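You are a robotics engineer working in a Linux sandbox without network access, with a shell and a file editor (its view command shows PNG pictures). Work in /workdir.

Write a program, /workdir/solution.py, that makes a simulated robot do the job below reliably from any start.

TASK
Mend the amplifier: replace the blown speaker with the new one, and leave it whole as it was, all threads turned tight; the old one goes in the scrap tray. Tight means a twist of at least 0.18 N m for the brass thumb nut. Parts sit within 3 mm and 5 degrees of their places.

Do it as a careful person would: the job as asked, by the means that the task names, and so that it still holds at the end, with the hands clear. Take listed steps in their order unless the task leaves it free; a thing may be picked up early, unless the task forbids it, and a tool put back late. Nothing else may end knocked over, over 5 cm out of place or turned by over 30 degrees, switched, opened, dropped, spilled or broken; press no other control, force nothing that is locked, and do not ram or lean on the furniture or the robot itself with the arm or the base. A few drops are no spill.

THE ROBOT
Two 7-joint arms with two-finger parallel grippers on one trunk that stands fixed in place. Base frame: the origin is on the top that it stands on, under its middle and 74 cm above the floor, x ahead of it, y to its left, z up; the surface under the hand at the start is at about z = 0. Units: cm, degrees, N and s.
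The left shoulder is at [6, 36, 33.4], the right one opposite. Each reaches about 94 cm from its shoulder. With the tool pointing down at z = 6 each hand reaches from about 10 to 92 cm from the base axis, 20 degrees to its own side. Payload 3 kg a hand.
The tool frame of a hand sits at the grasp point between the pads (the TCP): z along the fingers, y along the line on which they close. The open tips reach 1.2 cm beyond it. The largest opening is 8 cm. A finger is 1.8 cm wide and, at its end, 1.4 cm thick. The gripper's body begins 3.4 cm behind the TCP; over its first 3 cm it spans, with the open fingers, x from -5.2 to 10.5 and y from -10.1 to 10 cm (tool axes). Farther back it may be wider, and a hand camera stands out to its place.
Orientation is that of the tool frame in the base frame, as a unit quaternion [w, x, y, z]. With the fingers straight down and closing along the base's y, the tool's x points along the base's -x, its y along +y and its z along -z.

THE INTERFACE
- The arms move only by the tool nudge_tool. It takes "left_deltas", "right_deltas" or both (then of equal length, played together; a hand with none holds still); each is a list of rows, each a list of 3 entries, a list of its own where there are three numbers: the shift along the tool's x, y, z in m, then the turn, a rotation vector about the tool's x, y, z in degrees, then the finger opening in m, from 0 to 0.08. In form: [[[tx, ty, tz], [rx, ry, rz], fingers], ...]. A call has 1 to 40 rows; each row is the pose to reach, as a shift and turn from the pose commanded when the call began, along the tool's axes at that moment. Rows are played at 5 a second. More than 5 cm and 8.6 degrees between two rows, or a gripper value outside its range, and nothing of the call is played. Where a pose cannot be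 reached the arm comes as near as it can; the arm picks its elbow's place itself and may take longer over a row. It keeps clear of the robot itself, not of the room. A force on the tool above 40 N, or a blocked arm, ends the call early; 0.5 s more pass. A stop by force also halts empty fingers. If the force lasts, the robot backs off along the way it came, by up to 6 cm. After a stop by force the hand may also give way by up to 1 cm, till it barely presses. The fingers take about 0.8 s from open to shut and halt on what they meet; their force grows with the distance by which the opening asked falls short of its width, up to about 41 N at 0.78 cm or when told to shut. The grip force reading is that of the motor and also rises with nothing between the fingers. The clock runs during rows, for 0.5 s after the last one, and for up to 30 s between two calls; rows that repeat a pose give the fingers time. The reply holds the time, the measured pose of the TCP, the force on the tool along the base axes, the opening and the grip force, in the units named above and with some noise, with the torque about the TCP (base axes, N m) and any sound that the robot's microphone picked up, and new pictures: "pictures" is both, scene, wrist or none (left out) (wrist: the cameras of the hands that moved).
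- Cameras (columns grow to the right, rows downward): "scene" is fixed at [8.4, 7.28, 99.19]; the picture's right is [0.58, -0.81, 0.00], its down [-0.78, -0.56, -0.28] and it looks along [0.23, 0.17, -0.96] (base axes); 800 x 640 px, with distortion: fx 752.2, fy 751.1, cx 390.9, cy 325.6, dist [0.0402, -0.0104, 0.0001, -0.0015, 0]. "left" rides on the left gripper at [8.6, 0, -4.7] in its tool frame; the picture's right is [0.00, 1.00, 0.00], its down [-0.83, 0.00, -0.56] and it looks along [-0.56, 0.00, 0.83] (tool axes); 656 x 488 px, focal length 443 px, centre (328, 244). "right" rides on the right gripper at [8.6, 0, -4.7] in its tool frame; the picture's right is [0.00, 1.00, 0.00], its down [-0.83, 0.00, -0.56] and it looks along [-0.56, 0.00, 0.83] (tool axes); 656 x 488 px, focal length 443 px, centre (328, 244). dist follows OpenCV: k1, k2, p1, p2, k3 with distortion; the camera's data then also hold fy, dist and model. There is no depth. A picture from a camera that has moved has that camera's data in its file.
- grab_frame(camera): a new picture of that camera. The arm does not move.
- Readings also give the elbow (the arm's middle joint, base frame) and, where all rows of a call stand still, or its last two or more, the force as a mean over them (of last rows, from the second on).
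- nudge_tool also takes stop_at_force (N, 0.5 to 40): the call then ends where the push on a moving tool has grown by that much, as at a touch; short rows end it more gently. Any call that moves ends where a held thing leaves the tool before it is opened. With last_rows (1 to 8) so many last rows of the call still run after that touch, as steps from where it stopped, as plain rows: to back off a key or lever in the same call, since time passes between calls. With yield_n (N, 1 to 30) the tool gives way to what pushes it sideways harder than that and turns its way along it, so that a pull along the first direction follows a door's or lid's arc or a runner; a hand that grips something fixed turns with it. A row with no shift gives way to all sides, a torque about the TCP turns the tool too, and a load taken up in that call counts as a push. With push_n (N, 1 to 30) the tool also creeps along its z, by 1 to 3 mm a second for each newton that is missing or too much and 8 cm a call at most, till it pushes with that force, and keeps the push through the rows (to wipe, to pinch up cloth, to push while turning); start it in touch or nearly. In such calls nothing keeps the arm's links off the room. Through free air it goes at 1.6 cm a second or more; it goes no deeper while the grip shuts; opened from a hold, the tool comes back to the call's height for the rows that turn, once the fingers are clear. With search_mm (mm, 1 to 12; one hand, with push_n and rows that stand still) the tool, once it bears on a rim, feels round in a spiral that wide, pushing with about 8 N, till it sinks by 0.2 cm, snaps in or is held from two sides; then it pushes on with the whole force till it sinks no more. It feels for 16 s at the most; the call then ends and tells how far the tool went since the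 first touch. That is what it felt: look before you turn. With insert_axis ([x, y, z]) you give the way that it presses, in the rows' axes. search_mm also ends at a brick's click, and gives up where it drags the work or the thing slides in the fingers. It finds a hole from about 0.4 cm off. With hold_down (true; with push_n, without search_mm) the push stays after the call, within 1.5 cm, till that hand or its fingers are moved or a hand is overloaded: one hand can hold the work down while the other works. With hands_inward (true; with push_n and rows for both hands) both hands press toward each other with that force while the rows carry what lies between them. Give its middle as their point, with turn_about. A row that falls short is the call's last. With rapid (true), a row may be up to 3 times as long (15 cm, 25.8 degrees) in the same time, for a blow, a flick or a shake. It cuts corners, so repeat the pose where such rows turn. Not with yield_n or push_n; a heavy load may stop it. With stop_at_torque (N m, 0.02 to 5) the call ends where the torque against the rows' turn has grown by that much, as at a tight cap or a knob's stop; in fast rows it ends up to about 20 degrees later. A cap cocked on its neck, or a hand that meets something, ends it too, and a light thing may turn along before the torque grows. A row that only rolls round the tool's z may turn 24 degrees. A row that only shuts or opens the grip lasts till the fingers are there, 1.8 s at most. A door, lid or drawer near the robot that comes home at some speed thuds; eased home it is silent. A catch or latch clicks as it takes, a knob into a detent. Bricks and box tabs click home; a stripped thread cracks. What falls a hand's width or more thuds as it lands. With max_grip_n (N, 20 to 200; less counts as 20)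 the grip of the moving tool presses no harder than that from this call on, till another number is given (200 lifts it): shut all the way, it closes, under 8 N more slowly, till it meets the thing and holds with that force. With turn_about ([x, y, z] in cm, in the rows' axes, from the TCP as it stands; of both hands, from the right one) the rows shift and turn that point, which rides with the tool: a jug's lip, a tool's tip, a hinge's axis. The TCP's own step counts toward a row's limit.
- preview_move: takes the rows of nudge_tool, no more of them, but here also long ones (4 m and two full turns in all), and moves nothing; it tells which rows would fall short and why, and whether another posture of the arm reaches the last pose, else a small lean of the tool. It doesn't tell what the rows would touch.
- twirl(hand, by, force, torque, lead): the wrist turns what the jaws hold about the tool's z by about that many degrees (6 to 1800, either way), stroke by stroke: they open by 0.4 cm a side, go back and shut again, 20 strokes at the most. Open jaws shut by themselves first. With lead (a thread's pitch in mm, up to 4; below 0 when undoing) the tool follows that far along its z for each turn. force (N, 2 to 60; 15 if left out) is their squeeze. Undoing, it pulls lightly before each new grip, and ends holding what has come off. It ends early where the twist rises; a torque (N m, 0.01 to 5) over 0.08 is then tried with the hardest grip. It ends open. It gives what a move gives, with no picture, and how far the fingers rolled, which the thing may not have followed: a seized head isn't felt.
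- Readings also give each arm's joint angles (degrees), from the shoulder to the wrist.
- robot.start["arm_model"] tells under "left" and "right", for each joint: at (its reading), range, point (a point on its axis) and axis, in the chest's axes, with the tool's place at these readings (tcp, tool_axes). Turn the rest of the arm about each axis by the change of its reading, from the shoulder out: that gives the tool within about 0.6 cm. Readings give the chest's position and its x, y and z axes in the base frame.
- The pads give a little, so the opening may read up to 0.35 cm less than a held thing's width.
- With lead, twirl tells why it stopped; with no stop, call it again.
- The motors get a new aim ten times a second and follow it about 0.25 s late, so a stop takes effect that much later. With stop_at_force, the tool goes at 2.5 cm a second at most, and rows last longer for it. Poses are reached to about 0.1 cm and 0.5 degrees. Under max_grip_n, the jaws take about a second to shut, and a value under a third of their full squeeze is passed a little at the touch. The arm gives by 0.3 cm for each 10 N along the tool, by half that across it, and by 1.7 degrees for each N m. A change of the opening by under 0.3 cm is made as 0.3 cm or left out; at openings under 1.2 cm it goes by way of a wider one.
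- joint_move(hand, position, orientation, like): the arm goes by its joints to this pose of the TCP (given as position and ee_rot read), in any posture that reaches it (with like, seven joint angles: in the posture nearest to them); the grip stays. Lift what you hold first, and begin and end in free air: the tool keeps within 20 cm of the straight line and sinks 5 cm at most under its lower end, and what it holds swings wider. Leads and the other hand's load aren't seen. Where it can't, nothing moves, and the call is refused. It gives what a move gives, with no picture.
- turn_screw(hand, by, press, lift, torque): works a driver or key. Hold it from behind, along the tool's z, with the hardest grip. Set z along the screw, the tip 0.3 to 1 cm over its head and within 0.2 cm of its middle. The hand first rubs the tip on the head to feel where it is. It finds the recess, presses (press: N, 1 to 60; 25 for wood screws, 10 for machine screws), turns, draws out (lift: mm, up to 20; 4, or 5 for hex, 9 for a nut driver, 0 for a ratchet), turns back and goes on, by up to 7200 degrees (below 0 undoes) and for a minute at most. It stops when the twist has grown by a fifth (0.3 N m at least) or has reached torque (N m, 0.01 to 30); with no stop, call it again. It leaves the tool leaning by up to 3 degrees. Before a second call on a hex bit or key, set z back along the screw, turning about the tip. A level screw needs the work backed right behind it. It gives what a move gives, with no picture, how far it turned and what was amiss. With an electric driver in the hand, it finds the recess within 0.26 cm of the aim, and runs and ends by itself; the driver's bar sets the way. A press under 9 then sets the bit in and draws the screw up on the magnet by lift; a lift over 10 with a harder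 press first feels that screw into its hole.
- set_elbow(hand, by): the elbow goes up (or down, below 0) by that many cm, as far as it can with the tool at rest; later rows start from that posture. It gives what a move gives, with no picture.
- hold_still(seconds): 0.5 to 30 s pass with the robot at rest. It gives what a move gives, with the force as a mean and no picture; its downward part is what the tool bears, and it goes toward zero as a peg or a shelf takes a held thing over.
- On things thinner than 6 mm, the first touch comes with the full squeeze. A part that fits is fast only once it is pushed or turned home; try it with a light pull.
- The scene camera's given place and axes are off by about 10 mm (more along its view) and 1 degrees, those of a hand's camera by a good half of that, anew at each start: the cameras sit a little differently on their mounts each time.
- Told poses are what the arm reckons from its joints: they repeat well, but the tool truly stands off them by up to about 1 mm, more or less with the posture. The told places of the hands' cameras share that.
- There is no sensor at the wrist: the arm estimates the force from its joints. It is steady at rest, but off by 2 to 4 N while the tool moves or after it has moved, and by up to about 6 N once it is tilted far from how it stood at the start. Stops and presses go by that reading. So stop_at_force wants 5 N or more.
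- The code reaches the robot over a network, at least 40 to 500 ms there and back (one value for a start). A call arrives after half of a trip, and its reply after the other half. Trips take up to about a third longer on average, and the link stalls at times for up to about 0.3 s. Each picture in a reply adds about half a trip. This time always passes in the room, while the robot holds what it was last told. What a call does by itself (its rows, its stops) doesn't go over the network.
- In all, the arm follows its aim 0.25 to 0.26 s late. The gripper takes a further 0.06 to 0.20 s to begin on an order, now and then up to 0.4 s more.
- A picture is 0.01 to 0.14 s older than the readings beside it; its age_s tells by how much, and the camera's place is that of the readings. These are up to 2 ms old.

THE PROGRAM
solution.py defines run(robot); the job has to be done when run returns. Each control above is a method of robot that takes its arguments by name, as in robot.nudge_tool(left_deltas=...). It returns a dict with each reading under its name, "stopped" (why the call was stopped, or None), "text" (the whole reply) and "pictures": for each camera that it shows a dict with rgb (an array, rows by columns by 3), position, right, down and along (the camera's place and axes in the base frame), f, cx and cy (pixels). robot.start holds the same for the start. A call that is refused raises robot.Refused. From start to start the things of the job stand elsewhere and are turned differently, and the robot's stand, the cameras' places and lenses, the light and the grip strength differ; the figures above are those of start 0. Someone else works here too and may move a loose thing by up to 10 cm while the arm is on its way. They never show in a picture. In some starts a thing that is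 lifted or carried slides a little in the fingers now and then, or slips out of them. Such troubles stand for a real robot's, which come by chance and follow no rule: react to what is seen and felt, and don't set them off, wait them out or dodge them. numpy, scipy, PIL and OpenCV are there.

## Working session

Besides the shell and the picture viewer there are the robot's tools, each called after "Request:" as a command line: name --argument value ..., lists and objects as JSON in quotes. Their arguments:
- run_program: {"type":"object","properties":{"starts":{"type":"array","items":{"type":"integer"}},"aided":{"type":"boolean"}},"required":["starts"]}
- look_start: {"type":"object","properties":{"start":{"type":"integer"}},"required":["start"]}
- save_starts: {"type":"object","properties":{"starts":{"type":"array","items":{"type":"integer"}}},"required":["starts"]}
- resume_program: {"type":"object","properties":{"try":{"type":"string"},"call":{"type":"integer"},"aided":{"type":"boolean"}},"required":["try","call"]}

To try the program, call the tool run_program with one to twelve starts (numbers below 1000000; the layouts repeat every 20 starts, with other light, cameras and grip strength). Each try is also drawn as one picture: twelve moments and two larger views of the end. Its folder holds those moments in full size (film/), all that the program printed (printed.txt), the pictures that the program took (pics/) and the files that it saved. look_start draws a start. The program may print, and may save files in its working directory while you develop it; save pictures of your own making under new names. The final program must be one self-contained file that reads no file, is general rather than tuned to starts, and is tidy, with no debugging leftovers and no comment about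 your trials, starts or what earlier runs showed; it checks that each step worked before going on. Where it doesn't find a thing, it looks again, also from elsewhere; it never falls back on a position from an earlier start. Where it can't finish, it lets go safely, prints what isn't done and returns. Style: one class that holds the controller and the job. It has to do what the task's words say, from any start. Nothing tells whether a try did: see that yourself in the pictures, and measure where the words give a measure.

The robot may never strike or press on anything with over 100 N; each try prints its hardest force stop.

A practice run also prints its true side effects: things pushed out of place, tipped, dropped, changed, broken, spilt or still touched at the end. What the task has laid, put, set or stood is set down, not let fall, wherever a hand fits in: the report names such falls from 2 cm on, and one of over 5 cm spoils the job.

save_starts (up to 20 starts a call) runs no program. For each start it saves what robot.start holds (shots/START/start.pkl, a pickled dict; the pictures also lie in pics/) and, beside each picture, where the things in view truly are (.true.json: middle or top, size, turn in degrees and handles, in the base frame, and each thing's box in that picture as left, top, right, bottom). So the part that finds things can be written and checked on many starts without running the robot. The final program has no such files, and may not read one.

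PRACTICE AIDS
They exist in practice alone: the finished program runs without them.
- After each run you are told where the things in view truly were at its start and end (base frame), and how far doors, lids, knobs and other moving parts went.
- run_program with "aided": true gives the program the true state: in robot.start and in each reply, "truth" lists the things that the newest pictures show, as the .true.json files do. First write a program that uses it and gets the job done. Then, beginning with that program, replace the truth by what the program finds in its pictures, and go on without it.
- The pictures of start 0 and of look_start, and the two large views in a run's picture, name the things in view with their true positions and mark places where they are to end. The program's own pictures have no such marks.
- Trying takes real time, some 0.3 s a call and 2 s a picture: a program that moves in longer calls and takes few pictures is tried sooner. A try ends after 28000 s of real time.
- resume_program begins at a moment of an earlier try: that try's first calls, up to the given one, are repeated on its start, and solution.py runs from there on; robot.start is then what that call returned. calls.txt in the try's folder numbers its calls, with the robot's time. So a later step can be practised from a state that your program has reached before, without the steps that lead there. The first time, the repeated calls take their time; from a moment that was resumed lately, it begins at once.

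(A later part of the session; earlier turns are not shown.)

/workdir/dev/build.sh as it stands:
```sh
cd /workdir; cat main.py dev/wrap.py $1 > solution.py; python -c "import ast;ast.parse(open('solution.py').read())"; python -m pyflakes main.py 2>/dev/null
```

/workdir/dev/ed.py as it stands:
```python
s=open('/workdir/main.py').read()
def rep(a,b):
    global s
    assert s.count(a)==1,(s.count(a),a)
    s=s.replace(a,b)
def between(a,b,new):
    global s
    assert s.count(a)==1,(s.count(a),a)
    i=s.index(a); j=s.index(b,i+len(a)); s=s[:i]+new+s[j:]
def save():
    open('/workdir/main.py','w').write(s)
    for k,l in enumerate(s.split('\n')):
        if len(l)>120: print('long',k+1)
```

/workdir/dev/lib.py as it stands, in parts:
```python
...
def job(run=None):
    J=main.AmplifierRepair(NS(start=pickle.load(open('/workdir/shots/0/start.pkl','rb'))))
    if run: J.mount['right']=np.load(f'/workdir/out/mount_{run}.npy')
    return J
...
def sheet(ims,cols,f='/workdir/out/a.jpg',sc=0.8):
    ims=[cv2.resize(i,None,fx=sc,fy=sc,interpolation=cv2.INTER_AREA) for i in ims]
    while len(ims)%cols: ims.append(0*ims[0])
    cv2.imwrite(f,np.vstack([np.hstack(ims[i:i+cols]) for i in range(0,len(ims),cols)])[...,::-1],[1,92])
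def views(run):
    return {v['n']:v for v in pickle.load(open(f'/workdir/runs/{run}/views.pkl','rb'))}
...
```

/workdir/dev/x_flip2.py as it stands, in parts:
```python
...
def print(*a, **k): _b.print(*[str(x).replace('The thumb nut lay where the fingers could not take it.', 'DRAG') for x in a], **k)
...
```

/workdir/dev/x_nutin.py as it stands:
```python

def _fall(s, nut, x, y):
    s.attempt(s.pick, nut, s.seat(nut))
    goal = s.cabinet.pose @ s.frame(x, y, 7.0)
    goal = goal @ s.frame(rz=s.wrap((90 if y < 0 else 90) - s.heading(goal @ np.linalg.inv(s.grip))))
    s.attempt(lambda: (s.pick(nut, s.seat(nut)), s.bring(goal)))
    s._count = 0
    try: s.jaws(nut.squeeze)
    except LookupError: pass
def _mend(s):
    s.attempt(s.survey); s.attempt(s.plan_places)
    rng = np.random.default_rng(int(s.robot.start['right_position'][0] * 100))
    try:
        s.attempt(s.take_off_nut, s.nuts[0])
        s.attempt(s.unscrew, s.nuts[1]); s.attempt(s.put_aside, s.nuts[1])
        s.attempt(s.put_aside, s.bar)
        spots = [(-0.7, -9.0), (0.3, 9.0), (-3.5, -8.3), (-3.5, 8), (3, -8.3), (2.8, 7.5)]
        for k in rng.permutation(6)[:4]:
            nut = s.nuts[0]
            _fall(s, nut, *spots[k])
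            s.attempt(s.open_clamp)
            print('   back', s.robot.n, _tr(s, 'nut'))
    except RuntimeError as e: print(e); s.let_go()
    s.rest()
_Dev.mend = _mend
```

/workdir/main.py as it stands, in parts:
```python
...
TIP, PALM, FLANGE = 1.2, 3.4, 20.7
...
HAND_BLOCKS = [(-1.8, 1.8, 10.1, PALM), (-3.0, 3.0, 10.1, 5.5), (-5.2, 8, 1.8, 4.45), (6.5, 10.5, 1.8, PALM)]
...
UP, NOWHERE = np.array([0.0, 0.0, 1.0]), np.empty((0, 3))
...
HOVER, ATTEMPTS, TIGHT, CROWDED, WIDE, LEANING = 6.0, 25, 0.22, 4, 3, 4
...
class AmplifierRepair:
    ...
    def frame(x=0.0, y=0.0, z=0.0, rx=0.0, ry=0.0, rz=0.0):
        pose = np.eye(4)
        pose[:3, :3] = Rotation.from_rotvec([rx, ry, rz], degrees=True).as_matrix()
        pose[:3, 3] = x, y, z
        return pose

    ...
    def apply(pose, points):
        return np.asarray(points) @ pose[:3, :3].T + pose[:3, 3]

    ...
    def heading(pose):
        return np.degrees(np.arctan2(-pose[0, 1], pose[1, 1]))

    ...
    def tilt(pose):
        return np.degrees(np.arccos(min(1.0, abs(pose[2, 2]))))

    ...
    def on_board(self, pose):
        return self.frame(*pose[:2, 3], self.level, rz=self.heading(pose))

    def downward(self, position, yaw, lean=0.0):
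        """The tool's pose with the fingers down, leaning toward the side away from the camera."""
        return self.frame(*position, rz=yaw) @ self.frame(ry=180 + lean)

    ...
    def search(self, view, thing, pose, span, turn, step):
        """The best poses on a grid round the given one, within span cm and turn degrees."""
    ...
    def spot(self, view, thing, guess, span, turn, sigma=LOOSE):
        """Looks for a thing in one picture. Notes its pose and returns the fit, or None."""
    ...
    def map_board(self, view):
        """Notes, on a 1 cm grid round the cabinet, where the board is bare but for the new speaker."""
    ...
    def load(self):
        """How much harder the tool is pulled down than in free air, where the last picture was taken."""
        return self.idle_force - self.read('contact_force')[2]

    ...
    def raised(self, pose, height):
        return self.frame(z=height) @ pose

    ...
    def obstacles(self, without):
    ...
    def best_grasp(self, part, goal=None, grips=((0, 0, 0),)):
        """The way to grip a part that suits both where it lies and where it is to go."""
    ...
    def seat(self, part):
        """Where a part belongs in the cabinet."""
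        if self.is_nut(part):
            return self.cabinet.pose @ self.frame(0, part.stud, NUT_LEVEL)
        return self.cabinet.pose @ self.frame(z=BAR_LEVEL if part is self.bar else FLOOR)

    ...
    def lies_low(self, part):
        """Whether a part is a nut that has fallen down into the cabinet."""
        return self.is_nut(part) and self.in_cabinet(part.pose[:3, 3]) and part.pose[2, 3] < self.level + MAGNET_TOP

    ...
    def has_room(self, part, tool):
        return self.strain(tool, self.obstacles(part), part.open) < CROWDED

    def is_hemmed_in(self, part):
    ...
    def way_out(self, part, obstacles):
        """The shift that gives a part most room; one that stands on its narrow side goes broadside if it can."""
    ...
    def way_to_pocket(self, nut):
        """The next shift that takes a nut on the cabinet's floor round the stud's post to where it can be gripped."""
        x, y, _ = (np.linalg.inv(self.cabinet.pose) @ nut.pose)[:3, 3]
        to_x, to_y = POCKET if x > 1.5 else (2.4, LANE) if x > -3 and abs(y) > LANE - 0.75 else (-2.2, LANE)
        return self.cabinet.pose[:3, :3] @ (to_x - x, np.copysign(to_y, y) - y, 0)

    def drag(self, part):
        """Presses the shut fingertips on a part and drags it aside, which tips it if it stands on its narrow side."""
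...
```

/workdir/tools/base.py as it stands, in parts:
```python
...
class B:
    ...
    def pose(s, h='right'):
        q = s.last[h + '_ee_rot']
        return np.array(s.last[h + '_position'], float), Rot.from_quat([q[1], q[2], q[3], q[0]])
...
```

```bash
cd /workdir/dev; cat > t_rim3.py <<'EOF'
from lib import *
from main import *
for run,n,p in (('052_start5',305,(35.2,14,2.1)),('052_start11',287,(33.7,26.9,2.1))):
    J=job(); V=views(run); ks=sorted(V)
    # board map from the first far view
    far=[k for k in ks if np.linalg.norm(V[k]['tool'][:3,3]-V[k]['poses']['cab'][:3,3])>40]
    print(run,far[:6])
    v=load(J,V[far[2] if len(far)>2 else far[0]])
    ims=[]
    for k in [m for m in V if m>n][:6]:
        v=load(J,V[k]); print(k,[ (t['centre'],t['yaw'],t['tilt']) for t in V[k]['truth'] or [] if t['name'].startswith('brass')], J.nuts[0].pose[:3,3], J.cabinet.pose[:3,3])
        ims.append(np.clip(v.image,0,255).astype(np.uint8))
    sheet(ims,3,f'/workdir/out/a_{run}.jpg',0.7)
EOF
python t_rim3.py
```

```text
052_start5 [11, 25, 224, 296, 312, 320]
308 [([24.1, -8.9, 1.5], 118.0, 0), ([35.2, 14.0, 3.3], -1.0, 90)] [34.74 12.31  2.04] [30.06 18.95  0.84]
310 [([24.1, -8.9, 1.5], 118.0, 0), ([35.2, 14.0, 3.3], -1.0, 90)] [34.74 12.31  2.04] [30.06 18.95  0.84]
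312 [([24.1, -8.9, 1.5], 118.0, 0), ([35.2, 14.0, 3.3], -1.0, 90)] [34.74 12.31  2.04] [30.06 18.95  0.84]
314 [([24.1, -8.9, 1.5], 118.0, 0), ([35.2, 14.0, 3.3], -1.0, 90)] [34.74 12.31  2.04] [30.06 18.95  0.84]
316 [([24.1, -8.9, 1.5], 118.0, 0), ([35.2, 14.0, 3.3], -1.0, 90)] [34.74 12.31  2.04] [30.06 18.95  0.84]
318 [([24.1, -8.9, 1.5], 118.0, 0), ([35.2, 14.0, 3.3], -1.0, 90)] [34.74 12.31  2.04] [30.06 18.95  0.84]
052_start11 [11, 25]
290 [([24.4, -8.1, 1.5], 88.0, 0), ([33.7, 26.9, 3.3], 22.0, 90)] [34.46 25.07  1.97] [30.11 18.81  0.77]
292 [([24.4, -8.1, 1.5], 88.0, 0), ([33.7, 26.9, 3.3], 22.0, 90)] [34.46 25.07  1.97] [30.11 18.81  0.77]
294 [([24.4, -8.1, 1.5], 88.0, 0), ([33.7, 26.9, 3.3], 22.0, 90)] [34.46 25.07  1.97] [30.11 18.81  0.77]
296 [([24.4, -8.1, 1.5], 88.0, 0), ([33.7, 26.9, 3.3], 22.0, 90)] [34.46 25.07  1.97] [30.11 18.81  0.77]
298 [([24.4, -8.1, 1.5], 88.0, 0), ([33.7, 26.9, 3.3], 22.0, 90)] [34.46 25.07  1.97] [30.11 18.81  0.77]
300 [([24.4, -8.1, 1.5], 88.0, 0), ([33.7, 26.9, 3.3], 22.0, 90)] [34.46 25.07  1.97] [30.11 18.81  0.77]
```

View /workdir/out/a_052_start5.jpg

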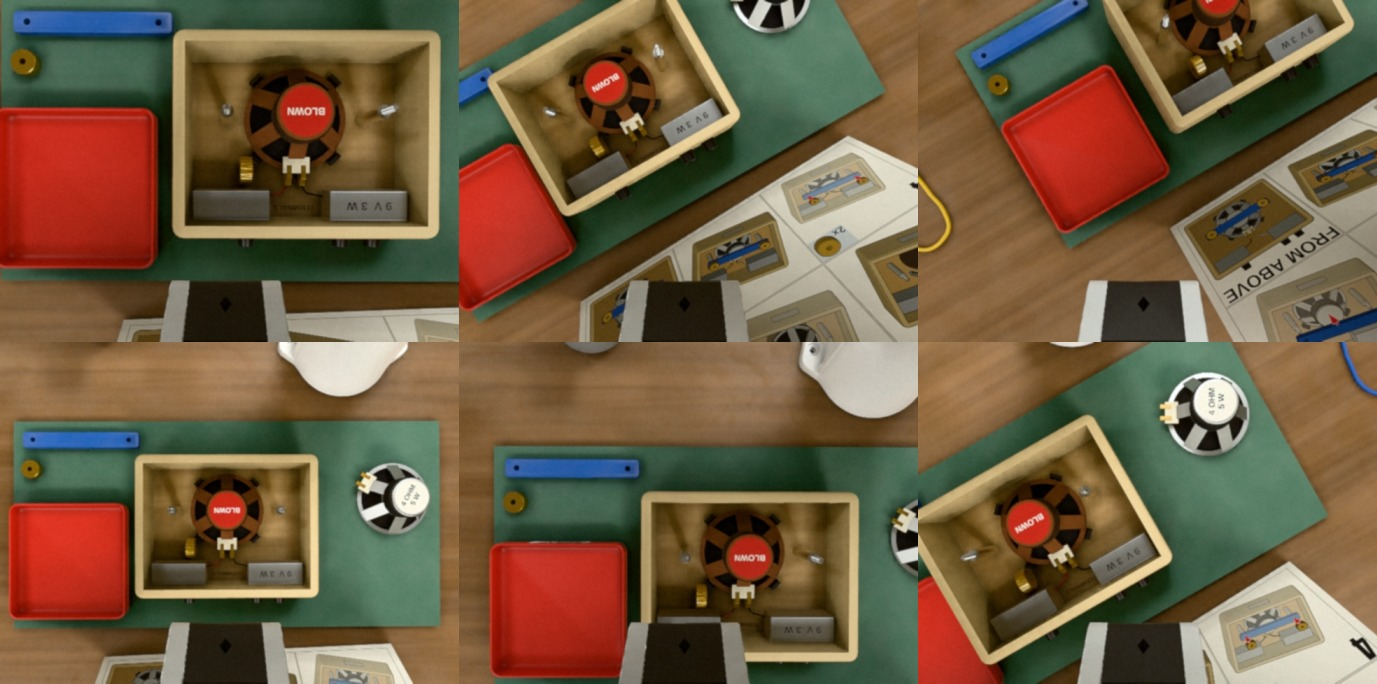

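```bash
cd /workdir/dev; cat > t_rim2.py <<'EOF'
from lib import *
from main import *
for run,n,p in (('052_start5',305,(35.2,14,2.1)),('052_start11',287,(33.7,26.9,2.1))):
    J=job(); V=views(run); ks=sorted(V)
    v=load(J,V[25]); later=V[[k for k in ks if k>25][3]]['poses']; J.new.pose=later['new']; J.tray.pose=later['tray']; J.map_board(v)
    out=[]
    for k in [m for m in V if m>n][:9]:
        v=load(J,V[k]); nut=J.nuts[0]; vars(nut).update(nut.shapes[1]); g=J.on_board(nut.pose); t=time.time()
        r=J.search(v,nut,g,30,180,0.25); rank=[i for i,q in enumerate(r) if np.linalg.norm(q[:2,3]-p[:2])<0.6]; t1=time.time()-t
        f=J.spot(v,nut,g,30,180)
        out.append('%s/%d %s %.1f/%.1fs'%(rank[:1],len(r),f and '%.2f@%.1f'%(f.share,np.linalg.norm(nut.pose[:2,3]-p[:2])),t1,time.time()-t-t1))
    print(run,' | '.join(out))
EOF
python t_rim2.py
```

```text
052_start5 [3]/24 1.00@0.1 3.0/3.2s | [0]/24 None 2.8/3.4s | [12]/24 0.80@0.1 2.3/2.3s | [1]/24 None 2.8/4.0s | [5]/24 1.00@0.1 3.2/3.4s | []/24 None 2.7/3.4s | [15]/24 0.82@0.0 1.9/2.5s | [3]/24 0.93@0.1 2.1/2.2s | [0]/24 0.95@0.1 3.0/3.0s
052_start11 [8]/24 0.95@0.1 3.8/3.5s | []/24 None 2.4/2.9s | [7]/24 0.95@0.3 2.6/3.4s | [14]/24 None 3.5/3.6s | [15]/24 1.00@0.0 3.1/3.8s | [3]/24 0.93@0.2 2.4/2.5s | []/24 None 2.7/3.4s | []/24 None 2.8/3.9s | []/24 None 3.9/3.9s
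```

```bash
cd /workdir/dev; cat ed.py; cat t_way.py; cat t_dr.py; cat ../runs/052_start*/printed.txt | cut -c1-220
```

```text
s=open('/workdir/main.py').read()
def rep(a,b):
    global s
    assert s.count(a)==1,(s.count(a),a)
    s=s.replace(a,b)
def between(a,b,new):
    global s
    assert s.count(a)==1,(s.count(a),a)
    i=s.index(a); j=s.index(b,i+len(a)); s=s[:i]+new+s[j:]
def save():
    open('/workdir/main.py','w').write(s)
    for k,l in enumerate(s.split('\n')):
        if len(l)>120: print('long',k+1)
from lib import *
from main import *
V=views('047_start54'); d=V[sorted(V)[12]]
J=job(); load(J,d); J.held=None; J.front=47
J.cabinet.pose=J.frame(30,19,0.9); J.levels['right']=0.9
J.bar.pose=J.frame(20,-2,0.9); J.old.pose=J.seat(J.old); J.new.pose=J.frame(36,45,0.9)
J.nuts[0].pose=J.frame(26,-4,0.9); n=J.nuts[1]; n.place=J.frame(24,-8,0.9)
J.travel=lambda g,*a: setattr(J,'T',J.raised(g,-1)); J.read=lambda k:[0,0,0]; J.feel=lambda *a:9; J.move=lambda *a,**k:1; J.tool=lambda:np.eye(4)
def room(tool,ob,op):
    x,y,z=J.apply(np.linalg.inv(tool),ob).T
    b=min(np.max([near-x,x-far,abs(y)-side],axis=0)[z<-depth].min(initial=9) for near,far,side,depth in HAND_BLOCKS)
    f=np.maximum(abs(x)-0.9,abs(y)-op/2-1.4-0.3*(TIP-z))[z<TIP].min(initial=9)
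    return '%.2f/%.2f'%(b,f)
for x,y in ((-0.7,-9.1),(-4.5,-9),(-2.3,-6.2),(-4.5,-6),(2.2,-6.5),(5.6,-9),(0,9),(-3,7),(3,8)):
    n.pose=J.frame(30+x,19+y,2.1); print((x,y))
    for k in range(7):
        ob=J.obstacles(n); w=J.way_to_pocket(n); tool=J.best_grasp(n,None,n.awkward_grips)
        if J.has_room(n,tool) or np.linalg.norm(w)<0.7:
            print('    grip yaw %d tilt %d z %.2f strain %.1f'%(J.heading(tool),J.tilt(tool),tool[2,3],J.strain(tool,ob,3.6)),room(tool,ob,3.6)); break
        t=time.time(); s=w; J.drag(n); T=J.T
        print('    to',(n.pose[:2,3]+s[:2]-(30,19)).round(1),'yaw %d tilt %.0f'%(J.heading(T),J.tilt(T)),'tip',(J.apply(T,(0,0,TIP))-n.pose[:3,3]).round(2),[room(J.frame(*(a*s))@T,ob,0) for a in (0,.5,1)],'%.1fs'%(time.time()-t))
        n.pose=J.frame(*s)@n.pose
import sys,re,ast
for run,a,b in [x.split(':') for x in sys.argv[1:]]:
    n=0; last=None; print(run)
    for l in open(f'/workdir/runs/{run}/log.txt'):
        m=re.match(r'(\d+) ',l)
        if m: n=int(m.group(1))
        if not int(a)<=n<=int(b): continue
        if '# truth' in l:
            t=[x[1:] for x in ast.literal_eval(l.split('truth ')[1]) if x[0].startswith('brass') and x[1][1]>7]
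            if t and t!=last: print('   true',[(round(c[0]-30,1),round(c[1]-19,1),c[2],tl) for c,y,tl in t]); last=t
        elif '# spot thumb nut True' in l: print('   ',l[24:70].split("['")[0])
        elif m and ("push_n" in l or "'stop_at_force': 5" in l):
            p=[float(v) for v in re.search(r'p=\[([^]]*)\]',l).group(1).split(',')]
            print(n,'push' if 'push_n' in l else 'feel',round(p[0]-30,2),round(p[1]-19,2),p[2],re.search(r'F=\[[^]]*\]',l).group(0),'STOP' if 'stopped' in l else '')
slip at [33.1 10.6  9.3] landed [([24.4, -8.1, 1.5], 88.0, 0), ([33.1, 11.0, 2.7], -93.0, 0)]
175: The thumb nut lay where the fingers could not take it.
   back 211 [([24.4, -8.1, 1.5], 88.0, 0), ([26.3, -4.1, 1.5], -57.0, 0)]
slip at [26.4 26.8  9.2] landed [([24.4, -8.1, 1.5], 88.0, 0), ([26.4, 26.8, 2.7], 14.0, 0)]
233: The thumb nut lay where the fingers could not take it.
243: The thumb nut lay where the fingers could not take it.
253: The thumb nut lay where the fingers could not take it.
263: The thumb nut lay where the fingers could not take it.
273: The thumb nut lay where the fingers could not take it.
287: The thumb nut lay where the fingers could not take it.
306: 306: the thumb nut was not found
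cpu 131
slip at [26.4 27.1  9.3] landed [([24.0, -9.1, 1.5], 117.0, 0), ([26.4, 27.1, 2.7], -91.0, 0)]
174: The thumb nut lay where the fingers could not take it.
184: The thumb nut lay where the fingers could not take it.
194: The thumb nut lay where the fingers could not take it.
204: The thumb nut lay where the fingers could not take it.
215: The fingers missed the thumb nut.
   back 251 [([24.0, -9.0, 1.5], 117.0, 0), ([25.9, -4.9, 1.5], 96.0, 0)]
slip at [30.2 27.9  9.3] landed [([24.0, -9.0, 1.5], 117.0, 0), ([30.4, 28.0, 2.7], 165.0, 0)]
273: The thumb nut lay where the fingers could not take it.
283: The thumb nut lay where the fingers could not take it.
   back 319 [([24.0, -9.0, 1.5], 117.0, 0), ([25.9, -5.0, 1.5], -4.0, 0)]
slip at [29.2  9.9  9.4] landed [([24.0, -9.0, 1.5], 117.0, 0), ([29.2, 9.9, 2.7], 67.0, 0)]
344: The thumb nut lay where the fingers could not take it.
354: The thumb nut lay where the fingers could not take it.
365: The thumb nut slipped out of the fingers.
   back 401 [([24.0, -9.0, 1.5], 117.0, 0), ([25.9, -5.0, 1.5], -84.0, 0)]
slip at [26.5 10.6  9.2] landed [([24.0, -9.0, 1.5], 117.0, 0), ([26.6, 10.6, 2.7], -13.0, 0)]
423: The thumb nut lay where the fingers could not take it.
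436: The thumb nut lay where the fingers could not take it.
446: The thumb nut lay where the fingers could not take it.
456: The thumb nut lay where the fingers could not take it.
470: The thumb nut lay where the fingers could not take it.
480: The thumb nut lay where the fingers could not take it.
490: The thumb nut lay where the fingers could not take it.
   back 526 [([24.0, -9.0, 1.5], 117.0, 0), ([25.9, -5.0, 1.5], 167.0, 180)]
cpu 151
slip at [26.6 10.7  9.2] landed [([24.1, -8.9, 1.5], 118.0, 0), ([26.7, 10.7, 2.7], -104.0, 0)]
177: The thumb nut lay where the fingers could not take it.
187: The thumb nut lay where the fingers could not take it.
197: The thumb nut lay where the fingers could not take it.
207: The thumb nut lay where the fingers could not take it.
217: The thumb nut lay where the fingers could not take it.
   back 257 [([24.1, -8.9, 1.5], 118.0, 0), ([26.0, -4.9, 1.5], -93.0, 180)]
slip at [29.4 10.   9.3] landed [([24.1, -8.9, 1.5], 118.0, 0), ([29.4, 10.0, 2.7], -22.0, 180)]
279: The thumb nut lay where the fingers could not take it.
289: The thumb nut lay where the fingers could not take it.
305: The thumb nut lay where the fingers could not take it.
324: 324: the thumb nut was not found
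cpu 138
```

```bash
cd /workdir/dev; cat > edit12.py <<'EOF'
from ed import *
between('''        obstacles = self.obstacles(part)
        shift = self.way_to_pocket(part) if''', '''        self.opening[self.hand], part.located = 0.0, False''',
'''        obstacles, slides_low = self.obstacles(part), self.lies_low(part) and not part.toppled
        way = self.way_to_pocket(part) if slides_low else self.way_out(part, obstacles)
        top = self.apply(part.pose, part.outline[:, 2].max() * UP)
        span = np.linspace(-1, 1, 7) * (0.5 if part.toppled else 1.0)

        def plan(yaw, lean, x, y):
            dip = 0.9 * abs(np.sin(np.radians(lean)))
            tool = self.downward(top, yaw) @ self.frame(x, 1.6 * y, -dip, ry=lean) @ self.frame(z=-TIP)
            lag = 0.3 * slides_low * way @ tool[:3, :2]  # the nut falls behind, and the tips must not run off it
            share = min(1, *((1.2, 1.85) - np.sign(lag) * (x, 1.6 * y)) / np.maximum(abs(lag), 0.01))
            strain = max(self.strain(self.frame(*(k * share * way)) @ tool, obstacles) for k in (0, 0.5, 1))
            return 4 * x ** 2 + y ** 2 + abs(lean) / 7 + strain + 1 / share, tool, share * way

        yaws = self.heading(self.cabinet.pose) + np.arange(0, 360, 15)
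        _, tool, shift = min((plan(*each) for each in product(yaws, (0, 7, -7), span, span)), key=lambda each: each[0])
''')
save()
EOF
python edit12.py
cat > t_way.py <<'EOF'
from lib import *
from main import *
V=views('047_start54'); d=V[sorted(V)[12]]
J=job(); load(J,d); J.held=None; J.front=47
J.cabinet.pose=J.frame(30,19,0.9); J.levels['right']=0.9
J.bar.pose=J.frame(20,-2,0.9); J.old.pose=J.seat(J.old); J.new.pose=J.frame(36,45,0.9)
J.nuts[0].pose=J.frame(26,-4,0.9); n=J.nuts[1]; n.place=J.frame(24,-8,0.9)
J.travel=lambda g,*a: setattr(J,'T',J.raised(g,-1)); J.read=lambda k:[0,0,0]; J.feel=lambda *a:0
def mv(g,*a,**k):
    if 'push_n' in k: J.S=g[:3,3]
J.move=mv; J.tool=lambda:np.eye(4)
def room(tool,ob,op):
    x,y,z=J.apply(np.linalg.inv(tool),ob).T
    b=min(np.max([near-x,x-far,abs(y)-side],axis=0)[z<-depth].min(initial=9) for near,far,side,depth in HAND_BLOCKS)
    f=np.maximum(abs(x)-0.9,abs(y)-op/2-1.4-0.3*(TIP-z))[z<TIP].min(initial=9)
    return '%.2f/%.2f'%(b,f)
for x,y in ((-0.7,-9.1),(-4.5,-9),(-2.3,-6.2),(-4.5,-6),(2.2,-6.5),(5.6,-9),(0,9),(-3,7),(3,8)):
    n.pose=J.frame(30+x,19+y,2.1); print((x,y))
    for k in range(12):
        ob=J.obstacles(n); w=J.way_to_pocket(n); tool=J.best_grasp(n,None,n.awkward_grips); st=J.strain(tool,ob,3.6)
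        if J.has_room(n,tool) or np.linalg.norm(w)<0.7:
            print('    grip yaw %d tilt %d z %.2f strain %.1f'%(J.heading(tool),J.tilt(tool),tool[2,3],st),room(tool,ob,3.6)); break
        t=time.time(); J.drag(n); T=J.T; s=J.S
        print('    st %.1f to'%st,(n.pose[:2,3]+0.77*s[:2]-(30,19)).round(1),'yaw %d tilt %.0f'%(J.heading(T),J.tilt(T)),'tip',(J.apply(T,(0,0,TIP))-n.pose[:3,3]).round(2)[:2],[room(J.frame(*(a*s))@T,ob,0) for a in (0,.5,1)])
        n.pose=J.frame(*(0.77*s))@n.pose
EOF
python t_way.py
```

```text
(-0.7, -9.1)
    st 22.8 to [ 1.7 -9. ] yaw 89 tilt 7 tip [0.   0.33] ['0.83/0.22', '0.78/0.27', '0.73/0.32']
    st 12.0 to [ 2.5 -8.1] yaw 14 tilt 7 tip [0.23 1.72] ['0.59/0.42', '1.24/0.97', '1.89/1.42']
    st 14.2 to [ 4.3 -6.1] yaw 0 tilt 7 tip [0.   1.07] ['1.36/0.65', '2.15/1.57', '0.96/0.98']
    st 9.1 to [ 5.  -5.4] yaw 0 tilt 7 tip [-0.33  0.  ] ['1.84/1.55', '1.41/1.44', '0.99/1.01']
    grip yaw 170 tilt 0 z 4.15 strain 7.8 0.43/0.32
(-4.5, -9)
    st 17.1 to [-2.7 -9. ] yaw 0 tilt 7 tip [0.33 1.6 ] ['3.02/0.32', '1.88/0.33', '0.73/0.33']
    st 19.4 to [ 1.2 -9. ] yaw 89 tilt 7 tip [0.   0.33] ['0.73/0.32', '0.73/0.32', '0.73/0.32']
    st 16.4 to [ 2.1 -9. ] yaw 89 tilt 7 tip [0.   0.33] ['0.73/0.32', '0.73/0.32', '0.73/0.32']
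    st 7.4 to [ 2.8 -8.2] yaw 14 tilt 7 tip [-0.09  1.63] ['0.69/0.41', '1.26/0.89', '1.82/1.32']
    st 12.3 to [ 4.4 -6.1] yaw 0 tilt 7 tip [0.   1.07] ['1.67/0.63', '1.98/1.59', '0.93/0.95']
    st 10.1 to [ 5.  -5.4] yaw 0 tilt 7 tip [-0.33  0.  ] ['1.74/1.54', '1.37/1.39', '0.99/1.01']
    grip yaw 170 tilt 0 z 4.15 strain 7.8 0.44/0.32
(-2.3, -6.2)
    st 18.2 to [-2.2 -8.4] yaw 0 tilt 7 tip [-0.33  1.6 ] ['1.49/0.36', '1.45/1.00', '1.40/0.34']
    st 23.3 to [-0.2 -8.6] yaw 89 tilt 7 tip [1.07 0.  ] ['0.43/0.45', '0.61/0.45', '0.79/0.27']
    st 27.6 to [ 1.8 -8.9] yaw 89 tilt 7 tip [0.   0.33] ['0.37/0.40', '0.55/0.50', '0.73/0.32']
    st 9.9 to [ 2.6 -8. ] yaw 14 tilt 7 tip [0.23 1.72] ['0.72/0.50', '1.37/1.06', '2.02/1.47']
    st 13.6 to [ 4.4 -6. ] yaw 0 tilt 7 tip [0.   1.07] ['1.47/0.74', '2.05/1.47', '0.86/0.89']
    st 9.5 to [ 5.  -5.4] yaw 0 tilt 7 tip [-0.33  0.  ] ['1.74/1.66', '1.36/1.39', '0.99/1.01']
    grip yaw 170 tilt 0 z 4.15 strain 7.2 0.46/0.34
(-4.5, -6)
    st 18.2 to [-3.1 -7.8] yaw 180 tilt 7 tip [0.67 1.07] ['2.01/0.65', '1.80/1.11', '0.91/0.45']
    st 19.3 to [-2.4 -8.7] yaw 165 tilt 7 tip [0.09 1.63] ['1.95/0.66', '1.35/0.86', '0.76/0.37']
    st 20.8 to [ 1.3 -8.9] yaw 89 tilt 7 tip [0.   0.33] ['0.46/0.48', '0.60/0.46', '0.73/0.32']
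    st 15.0 to [ 2.1 -9. ] yaw 89 tilt 7 tip [0.   0.33] ['0.67/0.38', '0.70/0.35', '0.73/0.32']
    st 7.0 to [ 2.8 -8.1] yaw 14 tilt 7 tip [-0.09  1.63] ['0.71/0.43', '1.27/0.90', '1.84/1.33']
    st 11.9 to [ 4.5 -6.1] yaw 0 tilt 7 tip [0.   1.07] ['1.69/0.64', '1.96/1.57', '0.92/0.94']
    st 10.1 to [ 5.  -5.4] yaw 0 tilt 7 tip [-0.33  0.  ] ['1.73/1.56', '1.36/1.38', '0.99/1.01']
    grip yaw 170 tilt 0 z 4.15 strain 7.7 0.44/0.32
(2.2, -6.5)
    st 18.2 to [ 4.5 -5.5] yaw 0 tilt 7 tip [-0.33  0.  ] ['0.73/0.76', '2.12/1.36', '0.99/1.01']
    st 5.3 to [ 5.  -5.3] yaw -15 tilt 0 tip [-0.32  0.09] ['0.62/1.16', '0.86/0.98', '1.09/0.69']
    grip yaw 170 tilt 0 z 4.15 strain 5.6 0.58/0.42
(5.6, -9)
    st 16.3 to [ 5.3 -6.4] yaw 45 tilt 7 tip [-0.75  0.75] ['1.27/0.10', '2.32/0.29', '1.33/0.32']
    st 16.4 to [ 5.2 -5.5] yaw 0 tilt 7 tip [-0.33  0.  ] ['0.86/0.88', '0.92/0.95', '0.99/1.01']
    grip yaw 170 tilt 0 z 4.15 strain 9.9 0.41/0.20
(0, 9)
    st 30.5 to [1.8 9. ] yaw 89 tilt 7 tip [ 0.53 -0.33] ['0.73/0.32', '0.73/0.32', '0.73/0.32']
    st 12.0 to [2.6 8.1] yaw -14 tilt 7 tip [ 0.23 -1.72] ['0.75/0.47', '1.37/0.96', '2.00/1.40']
    st 15.5 to [4.4 6.1] yaw 0 tilt 7 tip [ 0.   -1.07] ['1.48/0.64', '2.08/1.56', '0.94/0.96']
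    st 10.2 to [5.  5.4] yaw 0 tilt 7 tip [ 0.   -1.07] ['1.46/0.98', '1.06/1.08', '0.87/0.68']
    grip yaw -170 tilt 0 z 4.15 strain 8.1 0.44/0.32
(-3, 7)
    st 21.1 to [-2.4  8.5] yaw 14 tilt 7 tip [ 0.09 -1.63] ['1.80/0.76', '1.40/1.08', '0.76/0.37']
    st 25.1 to [-0.4  8.7] yaw 89 tilt 7 tip [1.07 0.  ] ['0.61/0.45', '0.73/0.32', '0.86/0.20']
    st 28.7 to [1.8 8.9] yaw 89 tilt 7 tip [ 0.53 -0.33] ['0.47/0.49', '0.60/0.45', '0.73/0.32']
    st 12.2 to [2.6 8.1] yaw -14 tilt 7 tip [ 0.23 -1.72] ['0.68/0.48', '1.33/1.04', '1.99/1.48']
    st 15.5 to [4.4 6. ] yaw 0 tilt 7 tip [ 0.   -1.07] ['1.43/0.72', '2.07/1.49', '0.88/0.91']
    st 10.1 to [5.  5.4] yaw 0 tilt 7 tip [ 0.   -1.07] ['1.43/1.02', '1.04/1.07', '0.87/0.68']
    grip yaw -170 tilt 0 z 4.15 strain 7.7 0.46/0.34
(3, 8)
    st 12.8 to [4.6 6. ] yaw 0 tilt 7 tip [ 0.   -1.07] ['1.86/0.77', '1.82/1.44', '0.80/0.83']
    st 11.2 to [5.1 5.4] yaw 0 tilt 7 tip [ 0.   -1.07] ['1.27/1.17', '0.97/0.99', '0.87/0.68']
    grip yaw -170 tilt 0 z 4.15 strain 7.5 0.48/0.36
```

```bash
cd /workdir/dev; cat > edit13.py <<'EOF'
from ed import *
rep('''        return self.strain(tool, self.obstacles(part), part.open) < CROWDED
''','''        return self.strain(tool, self.obstacles(part), part.open) < CROWDED * (2 if self.lies_low(part) else 1)
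''')
save()
EOF
python edit13.py; python t_way.py | grep -c 'st '; python t_way.py | grep grip; sh build.sh "dev/x_slip.py dev/x_nutin.py"
```

```text
32
    grip yaw 170 tilt 0 z 4.15 strain 7.8 0.43/0.32
    grip yaw 89 tilt 0 z 4.15 strain 7.4 0.33/0.50
    grip yaw 170 tilt 0 z 4.15 strain 7.2 0.46/0.34
    grip yaw 89 tilt 0 z 4.15 strain 7.0 0.35/0.51
    grip yaw 160 tilt 0 z 4.15 strain 5.3 0.97/0.35
    grip yaw 170 tilt 0 z 4.15 strain 9.9 0.41/0.20
    grip yaw -170 tilt 0 z 4.15 strain 8.1 0.44/0.32
    grip yaw -170 tilt 0 z 4.15 strain 7.7 0.46/0.34
    grip yaw -170 tilt 0 z 4.15 strain 7.5 0.48/0.36
```

Request:
run_program --starts '[5,11,23,36]' --aided true

```text
start 5: the program ran to its end; ended at 1109 s after 511 calls; force stops 3, the hardest at 40 N; side effects: none; picture: runs/053_start5/film.png
truly, at the start (base frame, cm): new speaker middle [28.2, 42.5, 3.4], turned 151.0 degrees; clamp bar middle [30.0, 19.0, 7.6], turned -90.0 degrees; brass thumb nut middle [30.0, 25.8, 8.6], turned -90.0 degrees; brass thumb nut middle [30.0, 12.2, 8.6], turned -90.0 degrees; blown speaker middle [30.4, 19.0, 4.6], turned -90.0 degrees; scrap tray top [37.0, -3.2, 1.3], turned -90.0 degrees; speaker change leaflet middle [60.2, 22.3, 13.3], turned -88.0 degrees; scrap tray middle [37.0, -3.2, 2.0], turned -90.0 degrees; drum pad set volume knob middle [81.1, -7.0, 8.4], turned to 0.0 degrees (shut 0.0, open 270.0); practice amplifier cabinet middle [32.6, 19.0, 4.9], turned -90.0 degrees; amplifier work board middle [32.0, 19.0, 0.5], turned -90.0 degrees
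truly, at the end (base frame, cm): new speaker middle [28.2, 42.5, 3.4], turned 151.0 degrees; clamp bar middle [20.0, -2.0, 1.4], turned -90.0 degrees; brass thumb nut middle [24.0, -9.0, 1.5], turned 117.0 degrees; brass thumb nut middle [26.0, -5.0, 1.5], turned 157.0 degrees; blown speaker middle [30.3, 18.9, 4.6], turned -90.0 degrees; scrap tray top [37.0, -3.2, 1.3], turned -90.0 degrees; yellow pedal lead middle [31.4, -27.3, 0.4]; green pedal lead middle [31.4, -35.7, 0.4]; yellow patch plug middle [20.5, -25.2, 0.7], turned -90.0 degrees; scrap tray middle [37.0, -3.2, 2.0], turned -90.0 degrees; yellow patch plug middle [20.5, -29.4, 0.7], turned -90.0 degrees; green patch plug middle [20.5, -33.6, 0.7], turned -90.0 degrees; green patch plug middle [20.5, -37.8, 0.7], turned -90.0 degrees
truly, parts that move: drum pad set volume knob turns from 0 (shut) to 270 (open) degrees: 0 at the start, 0 to 0 on the way, 0 at the end
slip at [26.3 10.7  9.4] landed [([24.0, -9.0, 1.5], 117.0, 0), ([26.4, 10.6, 2.7], -103.0, 0)]
171: The thumb nut lay where the fingers could not take it.
181: The thumb nut lay where the fingers could not take it.
189: The arm could not go down.
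199: The thumb nut lay where the fingers could not take it.
209: The thumb nut lay where the fingers could not take it.
219: The thumb nut lay where the fingers could not take it.
229: The thumb nut lay where the fingers could not take it.
260: The thumb nut stood on its narrow side.
268: The thumb nut lay where the fingers could not take it.
276: The thumb nut lay where the fingers could not take it.
   back 294 [([24.0, -9.0, 1.5], 117.0, 0), ([25.9, -4.9, 1.5], -82.0, 0)]
slip at [29.2  9.9  9.4] landed [([24.0, -9.0, 1.5], 117.0, 0), ([29.3, 10.0, 2.7], -14.0, 0)]
316: The thumb nut lay where the fingers could not take it.
326: The thumb nut lay where the fingers could not take it.
336: The thumb nut lay where the fingers could not take it.
   back 372 [([24.0, -9.0, 1.5], 117.0, 0), ([25.9, -5.0, 1.5], -154.0, 0)]
slip at [33.  26.5  9.4] landed [([24.0, -9.0, 1.5], 117.0, 0), ([33.2, 26.7, 2.7], -94.0, 0)]
394: The thumb nut lay where the fingers could not take it.
   back 430 [([24.0, -9.0, 1.5], 117.0, 0), ([26.0, -5.0, 1.5], 86.0, 0)]
slip at [30.2 27.8  9.3] landed [([24.0, -9.0, 1.5], 117.0, 0), ([29.9, 27.9, 2.7], 157.0, 0)]
452: The thumb nut lay where the fingers could not take it.
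462: The thumb nut lay where the fingers could not take it.
472: The thumb nut lay where the fingers could not take it.
   back 508 [([24.0, -9.0, 1.5], 117.0, 0), ([26.0, -5.0, 1.5], 157.0, 0)]
cpu 121

start 11: the program ran to its end; ended at 1082 s after 408 calls; force stops 0; side effects: none; picture: runs/053_start11/film.png
truly, at the start (base frame, cm): new speaker middle [30.0, 42.1, 3.4], turned 152.0 degrees; clamp bar middle [30.0, 19.0, 7.6], turned -90.0 degrees; brass thumb nut middle [30.0, 25.8, 8.6], turned -90.0 degrees; brass thumb nut middle [30.0, 12.2, 8.6], turned -90.0 degrees; blown speaker middle [30.4, 19.0, 4.6], turned -90.0 degrees; scrap tray top [37.0, -3.2, 1.3], turned -90.0 degrees; speaker change leaflet middle [60.0, 18.3, 13.3], turned -94.0 degrees; scrap tray middle [37.0, -3.2, 2.0], turned -90.0 degrees; practice amplifier cabinet middle [32.7, 19.0, 4.9], turned -90.0 degrees; amplifier work board middle [32.0, 19.0, 0.5], turned -90.0 degrees; blue pedal lead middle [31.4, 65.3, 0.4]; drum pad set power switch middle [80.6, -22.0, 9.0], turned to -0.0 degrees (shut 0.0, open 36.0); blue patch plug middle [20.5, 63.2, 0.7], turned -90.0 degrees; red pedal lead middle [31.4, 73.7, 0.4]; drum pad set middle [93.0, -3.0, 4.8], turned -90.0 degrees
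truly, at the end (base frame, cm): new speaker middle [30.0, 42.1, 3.4], turned 152.0 degrees; clamp bar middle [30.0, 19.0, 7.6], turned -90.0 degrees; brass thumb nut middle [30.0, 25.8, 8.6], turned -90.0 degrees; brass thumb nut middle [30.0, 12.2, 8.6], turned -90.0 degrees; blown speaker middle [30.4, 19.0, 4.6], turned -90.0 degrees; scrap tray top [37.0, -3.2, 1.3], turned -90.0 degrees; blue pedal lead middle [31.4, 65.3, 0.4]; yellow pedal lead middle [31.4, -27.3, 0.4]; green pedal lead middle [31.4, -35.7, 0.4]; red pedal lead middle [31.4, 73.7, 0.4]; blue patch plug middle [20.5, 63.2, 0.7], turned -90.0 degrees; yellow patch plug middle [20.5, -25.2, 0.7], turned -90.0 degrees; scrap tray middle [37.0, -3.2, 2.0], turned -90.0 degrees; yellow patch plug middle [20.5, -29.4, 0.7], turned -90.0 degrees
truly, parts that move: drum pad set power switch turns from 0 (shut) to 36 (open) degrees: -0 at the start, -0 to -0 on the way, -0 at the end
43: The fingers could not be brought round the nut.
58: The fingers could not be brought round the nut.
73: The fingers could not be brought round the nut.
88: The fingers could not be brought round the nut.
103: The fingers could not be brought round the nut.
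118: The fingers could not be brought round the nut.
133: The fingers could not be brought round the nut.
148: The fingers could not be brought round the nut.
163: The fingers could not be brought round the nut.
178: The fingers could not be brought round the nut.
193: The fingers could not be brought round the nut.
208: The fingers could not be brought round the nut.
223: The fingers could not be brought round the nut.
238: The fingers could not be brought round the nut.
253: The fingers could not be brought round the nut.
268: The fingers could not be brought round the nut.
283: The fingers could not be brought round the nut.
298: The fingers could not be brought round the nut.
313: The fingers could not be brought round the nut.
328: The fingers could not be brought round the nut.
343: The fingers could not be brought round the nut.
358: The fingers could not be brought round the nut.
373: The fingers could not be brought round the nut.
388: The fingers could not be brought round the nut.
403: The fingers could not be brought round the nut.
a step failed again and again
cpu 161

start 23: the program ran to its end; ended at 1236 s after 562 calls; force stops 5, the hardest at 40 N; side effects: none; picture: runs/053_start23/film.png
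truly, at the start (base frame, cm): new speaker middle [39.3, 43.8, 3.4], turned -96.0 degrees; clamp bar middle [30.0, 19.0, 7.6], turned -90.0 degrees; brass thumb nut middle [30.0, 25.8, 8.6], turned -90.0 degrees; brass thumb nut middle [30.0, 12.2, 8.6], turned -90.0 degrees; blown speaker middle [30.4, 19.0, 4.6], turned -90.0 degrees; scrap tray top [37.0, -3.2, 1.3], turned -90.0 degrees; speaker change leaflet middle [60.9, 18.6, 13.3], turned -89.0 degrees; scrap tray middle [37.0, -3.2, 2.0], turned -90.0 degrees; practice amplifier cabinet middle [32.7, 19.0, 4.9], turned -90.0 degrees; drum pad set volume knob middle [81.1, -7.0, 8.4], turned to 0.0 degrees (shut 0.0, open 270.0); amplifier work board middle [32.0, 19.0, 0.5], turned -90.0 degrees; blue pedal lead middle [31.4, 65.3, 0.4]; blue patch plug middle [20.5, 63.2, 0.7], turned -90.0 degrees
truly, at the end (base frame, cm): new speaker middle [39.4, 43.9, 3.4], turned -96.0 degrees; clamp bar middle [20.0, -1.0, 1.4], turned -90.0 degrees; brass thumb nut middle [24.1, -7.9, 1.5], turned 88.0 degrees; brass thumb nut middle [26.0, -4.0, 1.5], turned -36.0 degrees; blown speaker middle [30.4, 18.9, 4.6], turned -90.0 degrees; scrap tray top [37.0, -3.2, 1.3], turned -90.0 degrees; yellow pedal lead middle [31.4, -27.3, 0.4]; blue pedal lead middle [31.4, 65.3, 0.4]; green pedal lead middle [31.4, -35.7, 0.4]; red pedal lead middle [31.4, 73.7, 0.4]; blue patch plug middle [20.5, 63.2, 0.7], turned -90.0 degrees; yellow patch plug middle [20.5, -25.2, 0.7], turned -90.0 degrees; scrap tray middle [37.0, -3.2, 2.0], turned -90.0 degrees; blue patch plug middle [20.5, 67.4, 0.7], turned -90.0 degrees; red patch plug middle [20.5, 71.6, 0.7], turned -90.0 degrees; red patch plug middle [20.5, 75.8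, 0.7], turned -90.0 degrees
truly, parts that move: drum pad set volume knob turns from 0 (shut) to 270 (open) degrees: 0 at the start, 0 to 0 on the way, 0 at the end
slip at [26.5 27.   9.3] landed [([24.1, -8.0, 1.5], 88.0, 0), ([26.5, 27.1, 2.7], -102.0, 0)]
177: The thumb nut lay where the fingers could not take it.
187: The thumb nut lay where the fingers could not take it.
197: The thumb nut lay where the fingers could not take it.
207: The thumb nut lay where the fingers could not take it.
217: The thumb nut lay where the fingers could not take it.
   back 253 [([24.1, -8.0, 1.5], 88.0, 0), ([26.0, -4.0, 1.5], -102.0, 0)]
slip at [30.1 27.8  9.4] landed [([24.1, -8.0, 1.5], 88.0, 0), ([30.2, 27.8, 2.7], -32.0, 0)]
275: The thumb nut lay where the fingers could not take it.
285: The thumb nut lay where the fingers could not take it.
295: The thumb nut lay where the fingers could not take it.
   back 331 [([24.1, -8.0, 1.5], 88.0, 0), ([26.1, -4.0, 1.5], -35.0, 0)]
339: The thumb nut slipped out of the fingers.
slip at [29.2 10.   9.4] landed [([24.1, -8.0, 1.5], 88.0, 0), ([29.0, 9.9, 2.7], 25.0, 0)]
363: The thumb nut lay where the fingers could not take it.
373: The thumb nut lay where the fingers could not take it.
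383: The thumb nut lay where the fingers could not take it.
393: The thumb nut lay where the fingers could not take it.
403: The thumb nut lay where the fingers could not take it.
   back 439 [([24.1, -8.0, 1.5], 88.0, 0), ([26.0, -4.0, 1.5], -138.0, 0)]
slip at [26.4 10.5  9.4] landed [([24.1, -8.0, 1.5], 88.0, 0), ([26.5, 10.6, 2.7], -67.0, 0)]
461: The thumb nut lay where the fingers could not take it.
474: The thumb nut lay where the fingers could not take it.
484: The thumb nut lay where the fingers could not take it.
492: The arm could not go down.
502: The thumb nut lay where the fingers could not take it.
512: The thumb nut lay where the fingers could not take it.
522: The thumb nut lay where the fingers could not take it.
   back 558 [([24.1, -7.9, 1.5], 88.0, 0), ([26.0, -4.0, 1.5], -36.0, 0)]
cpu 147

start 36: the program ran to its end; ended at 1197 s after 510 calls; force stops 1, the hardest at 40 N; side effects: none; picture: runs/053_start36/film.png
truly, at the start (base frame, cm): new speaker middle [41.8, 41.7, 3.4], turned 178.0 degrees; clamp bar middle [30.0, 19.0, 7.6], turned -90.0 degrees; brass thumb nut middle [30.0, 25.8, 8.6], turned -90.0 degrees; brass thumb nut middle [30.0, 12.2, 8.6], turned -90.0 degrees; blown speaker middle [30.4, 19.0, 4.6], turned -90.0 degrees; scrap tray top [37.0, -3.2, 1.3], turned -90.0 degrees; speaker change leaflet middle [59.7, 27.4, 13.3], turned -87.0 degrees; blue pedal lead middle [31.4, 65.3, 0.4]; blue patch plug middle [20.5, 63.2, 0.7], turned -90.0 degrees; blue patch plug middle [20.5, 67.4, 0.7], turned -90.0 degrees; red pedal lead middle [31.4, 73.7, 0.4]; practice amplifier cabinet middle [32.7, 19.0, 4.9], turned -90.0 degrees; scrap tray middle [37.0, -3.2, 2.0], turned -90.0 degrees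; red patch plug middle [20.5, 71.6, 0.7], turned -90.0 degrees; drum pad set volume knob middle [81.1, -7.0, 8.4], turned to 0.0 degrees (shut 0.0, open 270.0); red patch plug middle [20.5, 75.8, 0.7], turned -90.0 degrees
truly, at the end (base frame, cm): new speaker middle [41.8, 41.7, 3.4], turned 178.0 degrees; clamp bar middle [20.0, -0.9, 1.4], turned -90.0 degrees; brass thumb nut middle [24.1, -8.1, 1.5], turned 87.0 degrees; brass thumb nut middle [26.1, -4.0, 1.5], turned 177.0 degrees; blown speaker middle [30.3, 18.8, 4.6], turned -89.0 degrees; scrap tray top [37.0, -3.2, 1.3], turned -90.0 degrees; blue pedal lead middle [31.4, 65.3, 0.4]; yellow pedal lead middle [31.4, -27.3, 0.4]; red pedal lead middle [31.4, 73.7, 0.4]; blue patch plug middle [20.5, 63.2, 0.7], turned -90.0 degrees; scrap tray middle [37.0, -3.2, 2.0], turned -90.0 degrees; blue patch plug middle [20.5, 67.4, 0.7], turned -90.0 degrees; red patch plug middle [20.5, 71.6, 0.7], turned -90.0 degrees; red patch plug middle [20.5, 75.8, 0.7], turned -90.0 degrees
truly, parts that move: drum pad set volume knob turns from 0 (shut) to 270 (open) degrees: 0 at the start, 0 to 0 on the way, 0 at the end
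71: The thumb nut slipped out of the fingers.
slip at [30.2 27.9  9.4] landed [([24.1, -8.1, 1.5], 87.0, 0), ([30.5, 28.1, 3.3], -28.0, 90)]
189: The thumb nut lay where the fingers could not take it.
199: The thumb nut lay where the fingers could not take it.
209: The thumb nut lay where the fingers could not take it.
219: The thumb nut lay where the fingers could not take it.
229: The thumb nut lay where the fingers could not take it.
   back 265 [([24.1, -8.1, 1.5], 87.0, 0), ([26.1, -4.1, 1.5], 43.0, 0)]
slip at [32.8 26.3  9.5] landed [([24.1, -8.1, 1.5], 87.0, 0), ([33.1, 26.4, 2.7], 113.0, 0)]
287: The thumb nut lay where the fingers could not take it.
   back 326 [([24.1, -8.1, 1.5], 87.0, 0), ([26.1, -4.0, 1.5], 133.0, 0)]
slip at [26.4 10.4  9.5] landed [([24.1, -8.1, 1.5], 87.0, 0), ([26.8, 10.6, 2.7], -157.0, 0)]
348: The thumb nut lay where the fingers could not take it.
358: The thumb nut lay where the fingers could not take it.
368: The thumb nut lay where the fingers could not take it.
378: The thumb nut lay where the fingers could not take it.
388: The thumb nut lay where the fingers could not take it.
398: The thumb nut lay where the fingers could not take it.
   back 437 [([24.1, -8.1, 1.5], 87.0, 0), ([26.1, -4.0, 1.5], -123.0, 0)]
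slip at [32.9 10.4  9.5] landed [([24.1, -8.1, 1.5], 87.0, 0), ([32.9, 10.6, 2.7], -53.0, 0)]
459: The thumb nut lay where the fingers could not take it.
470: The thumb nut slipped out of the fingers.
   back 506 [([24.1, -8.1, 1.5], 87.0, 0), ([26.1, -4.0, 1.5], 177.0, 0)]
cpu 123
```

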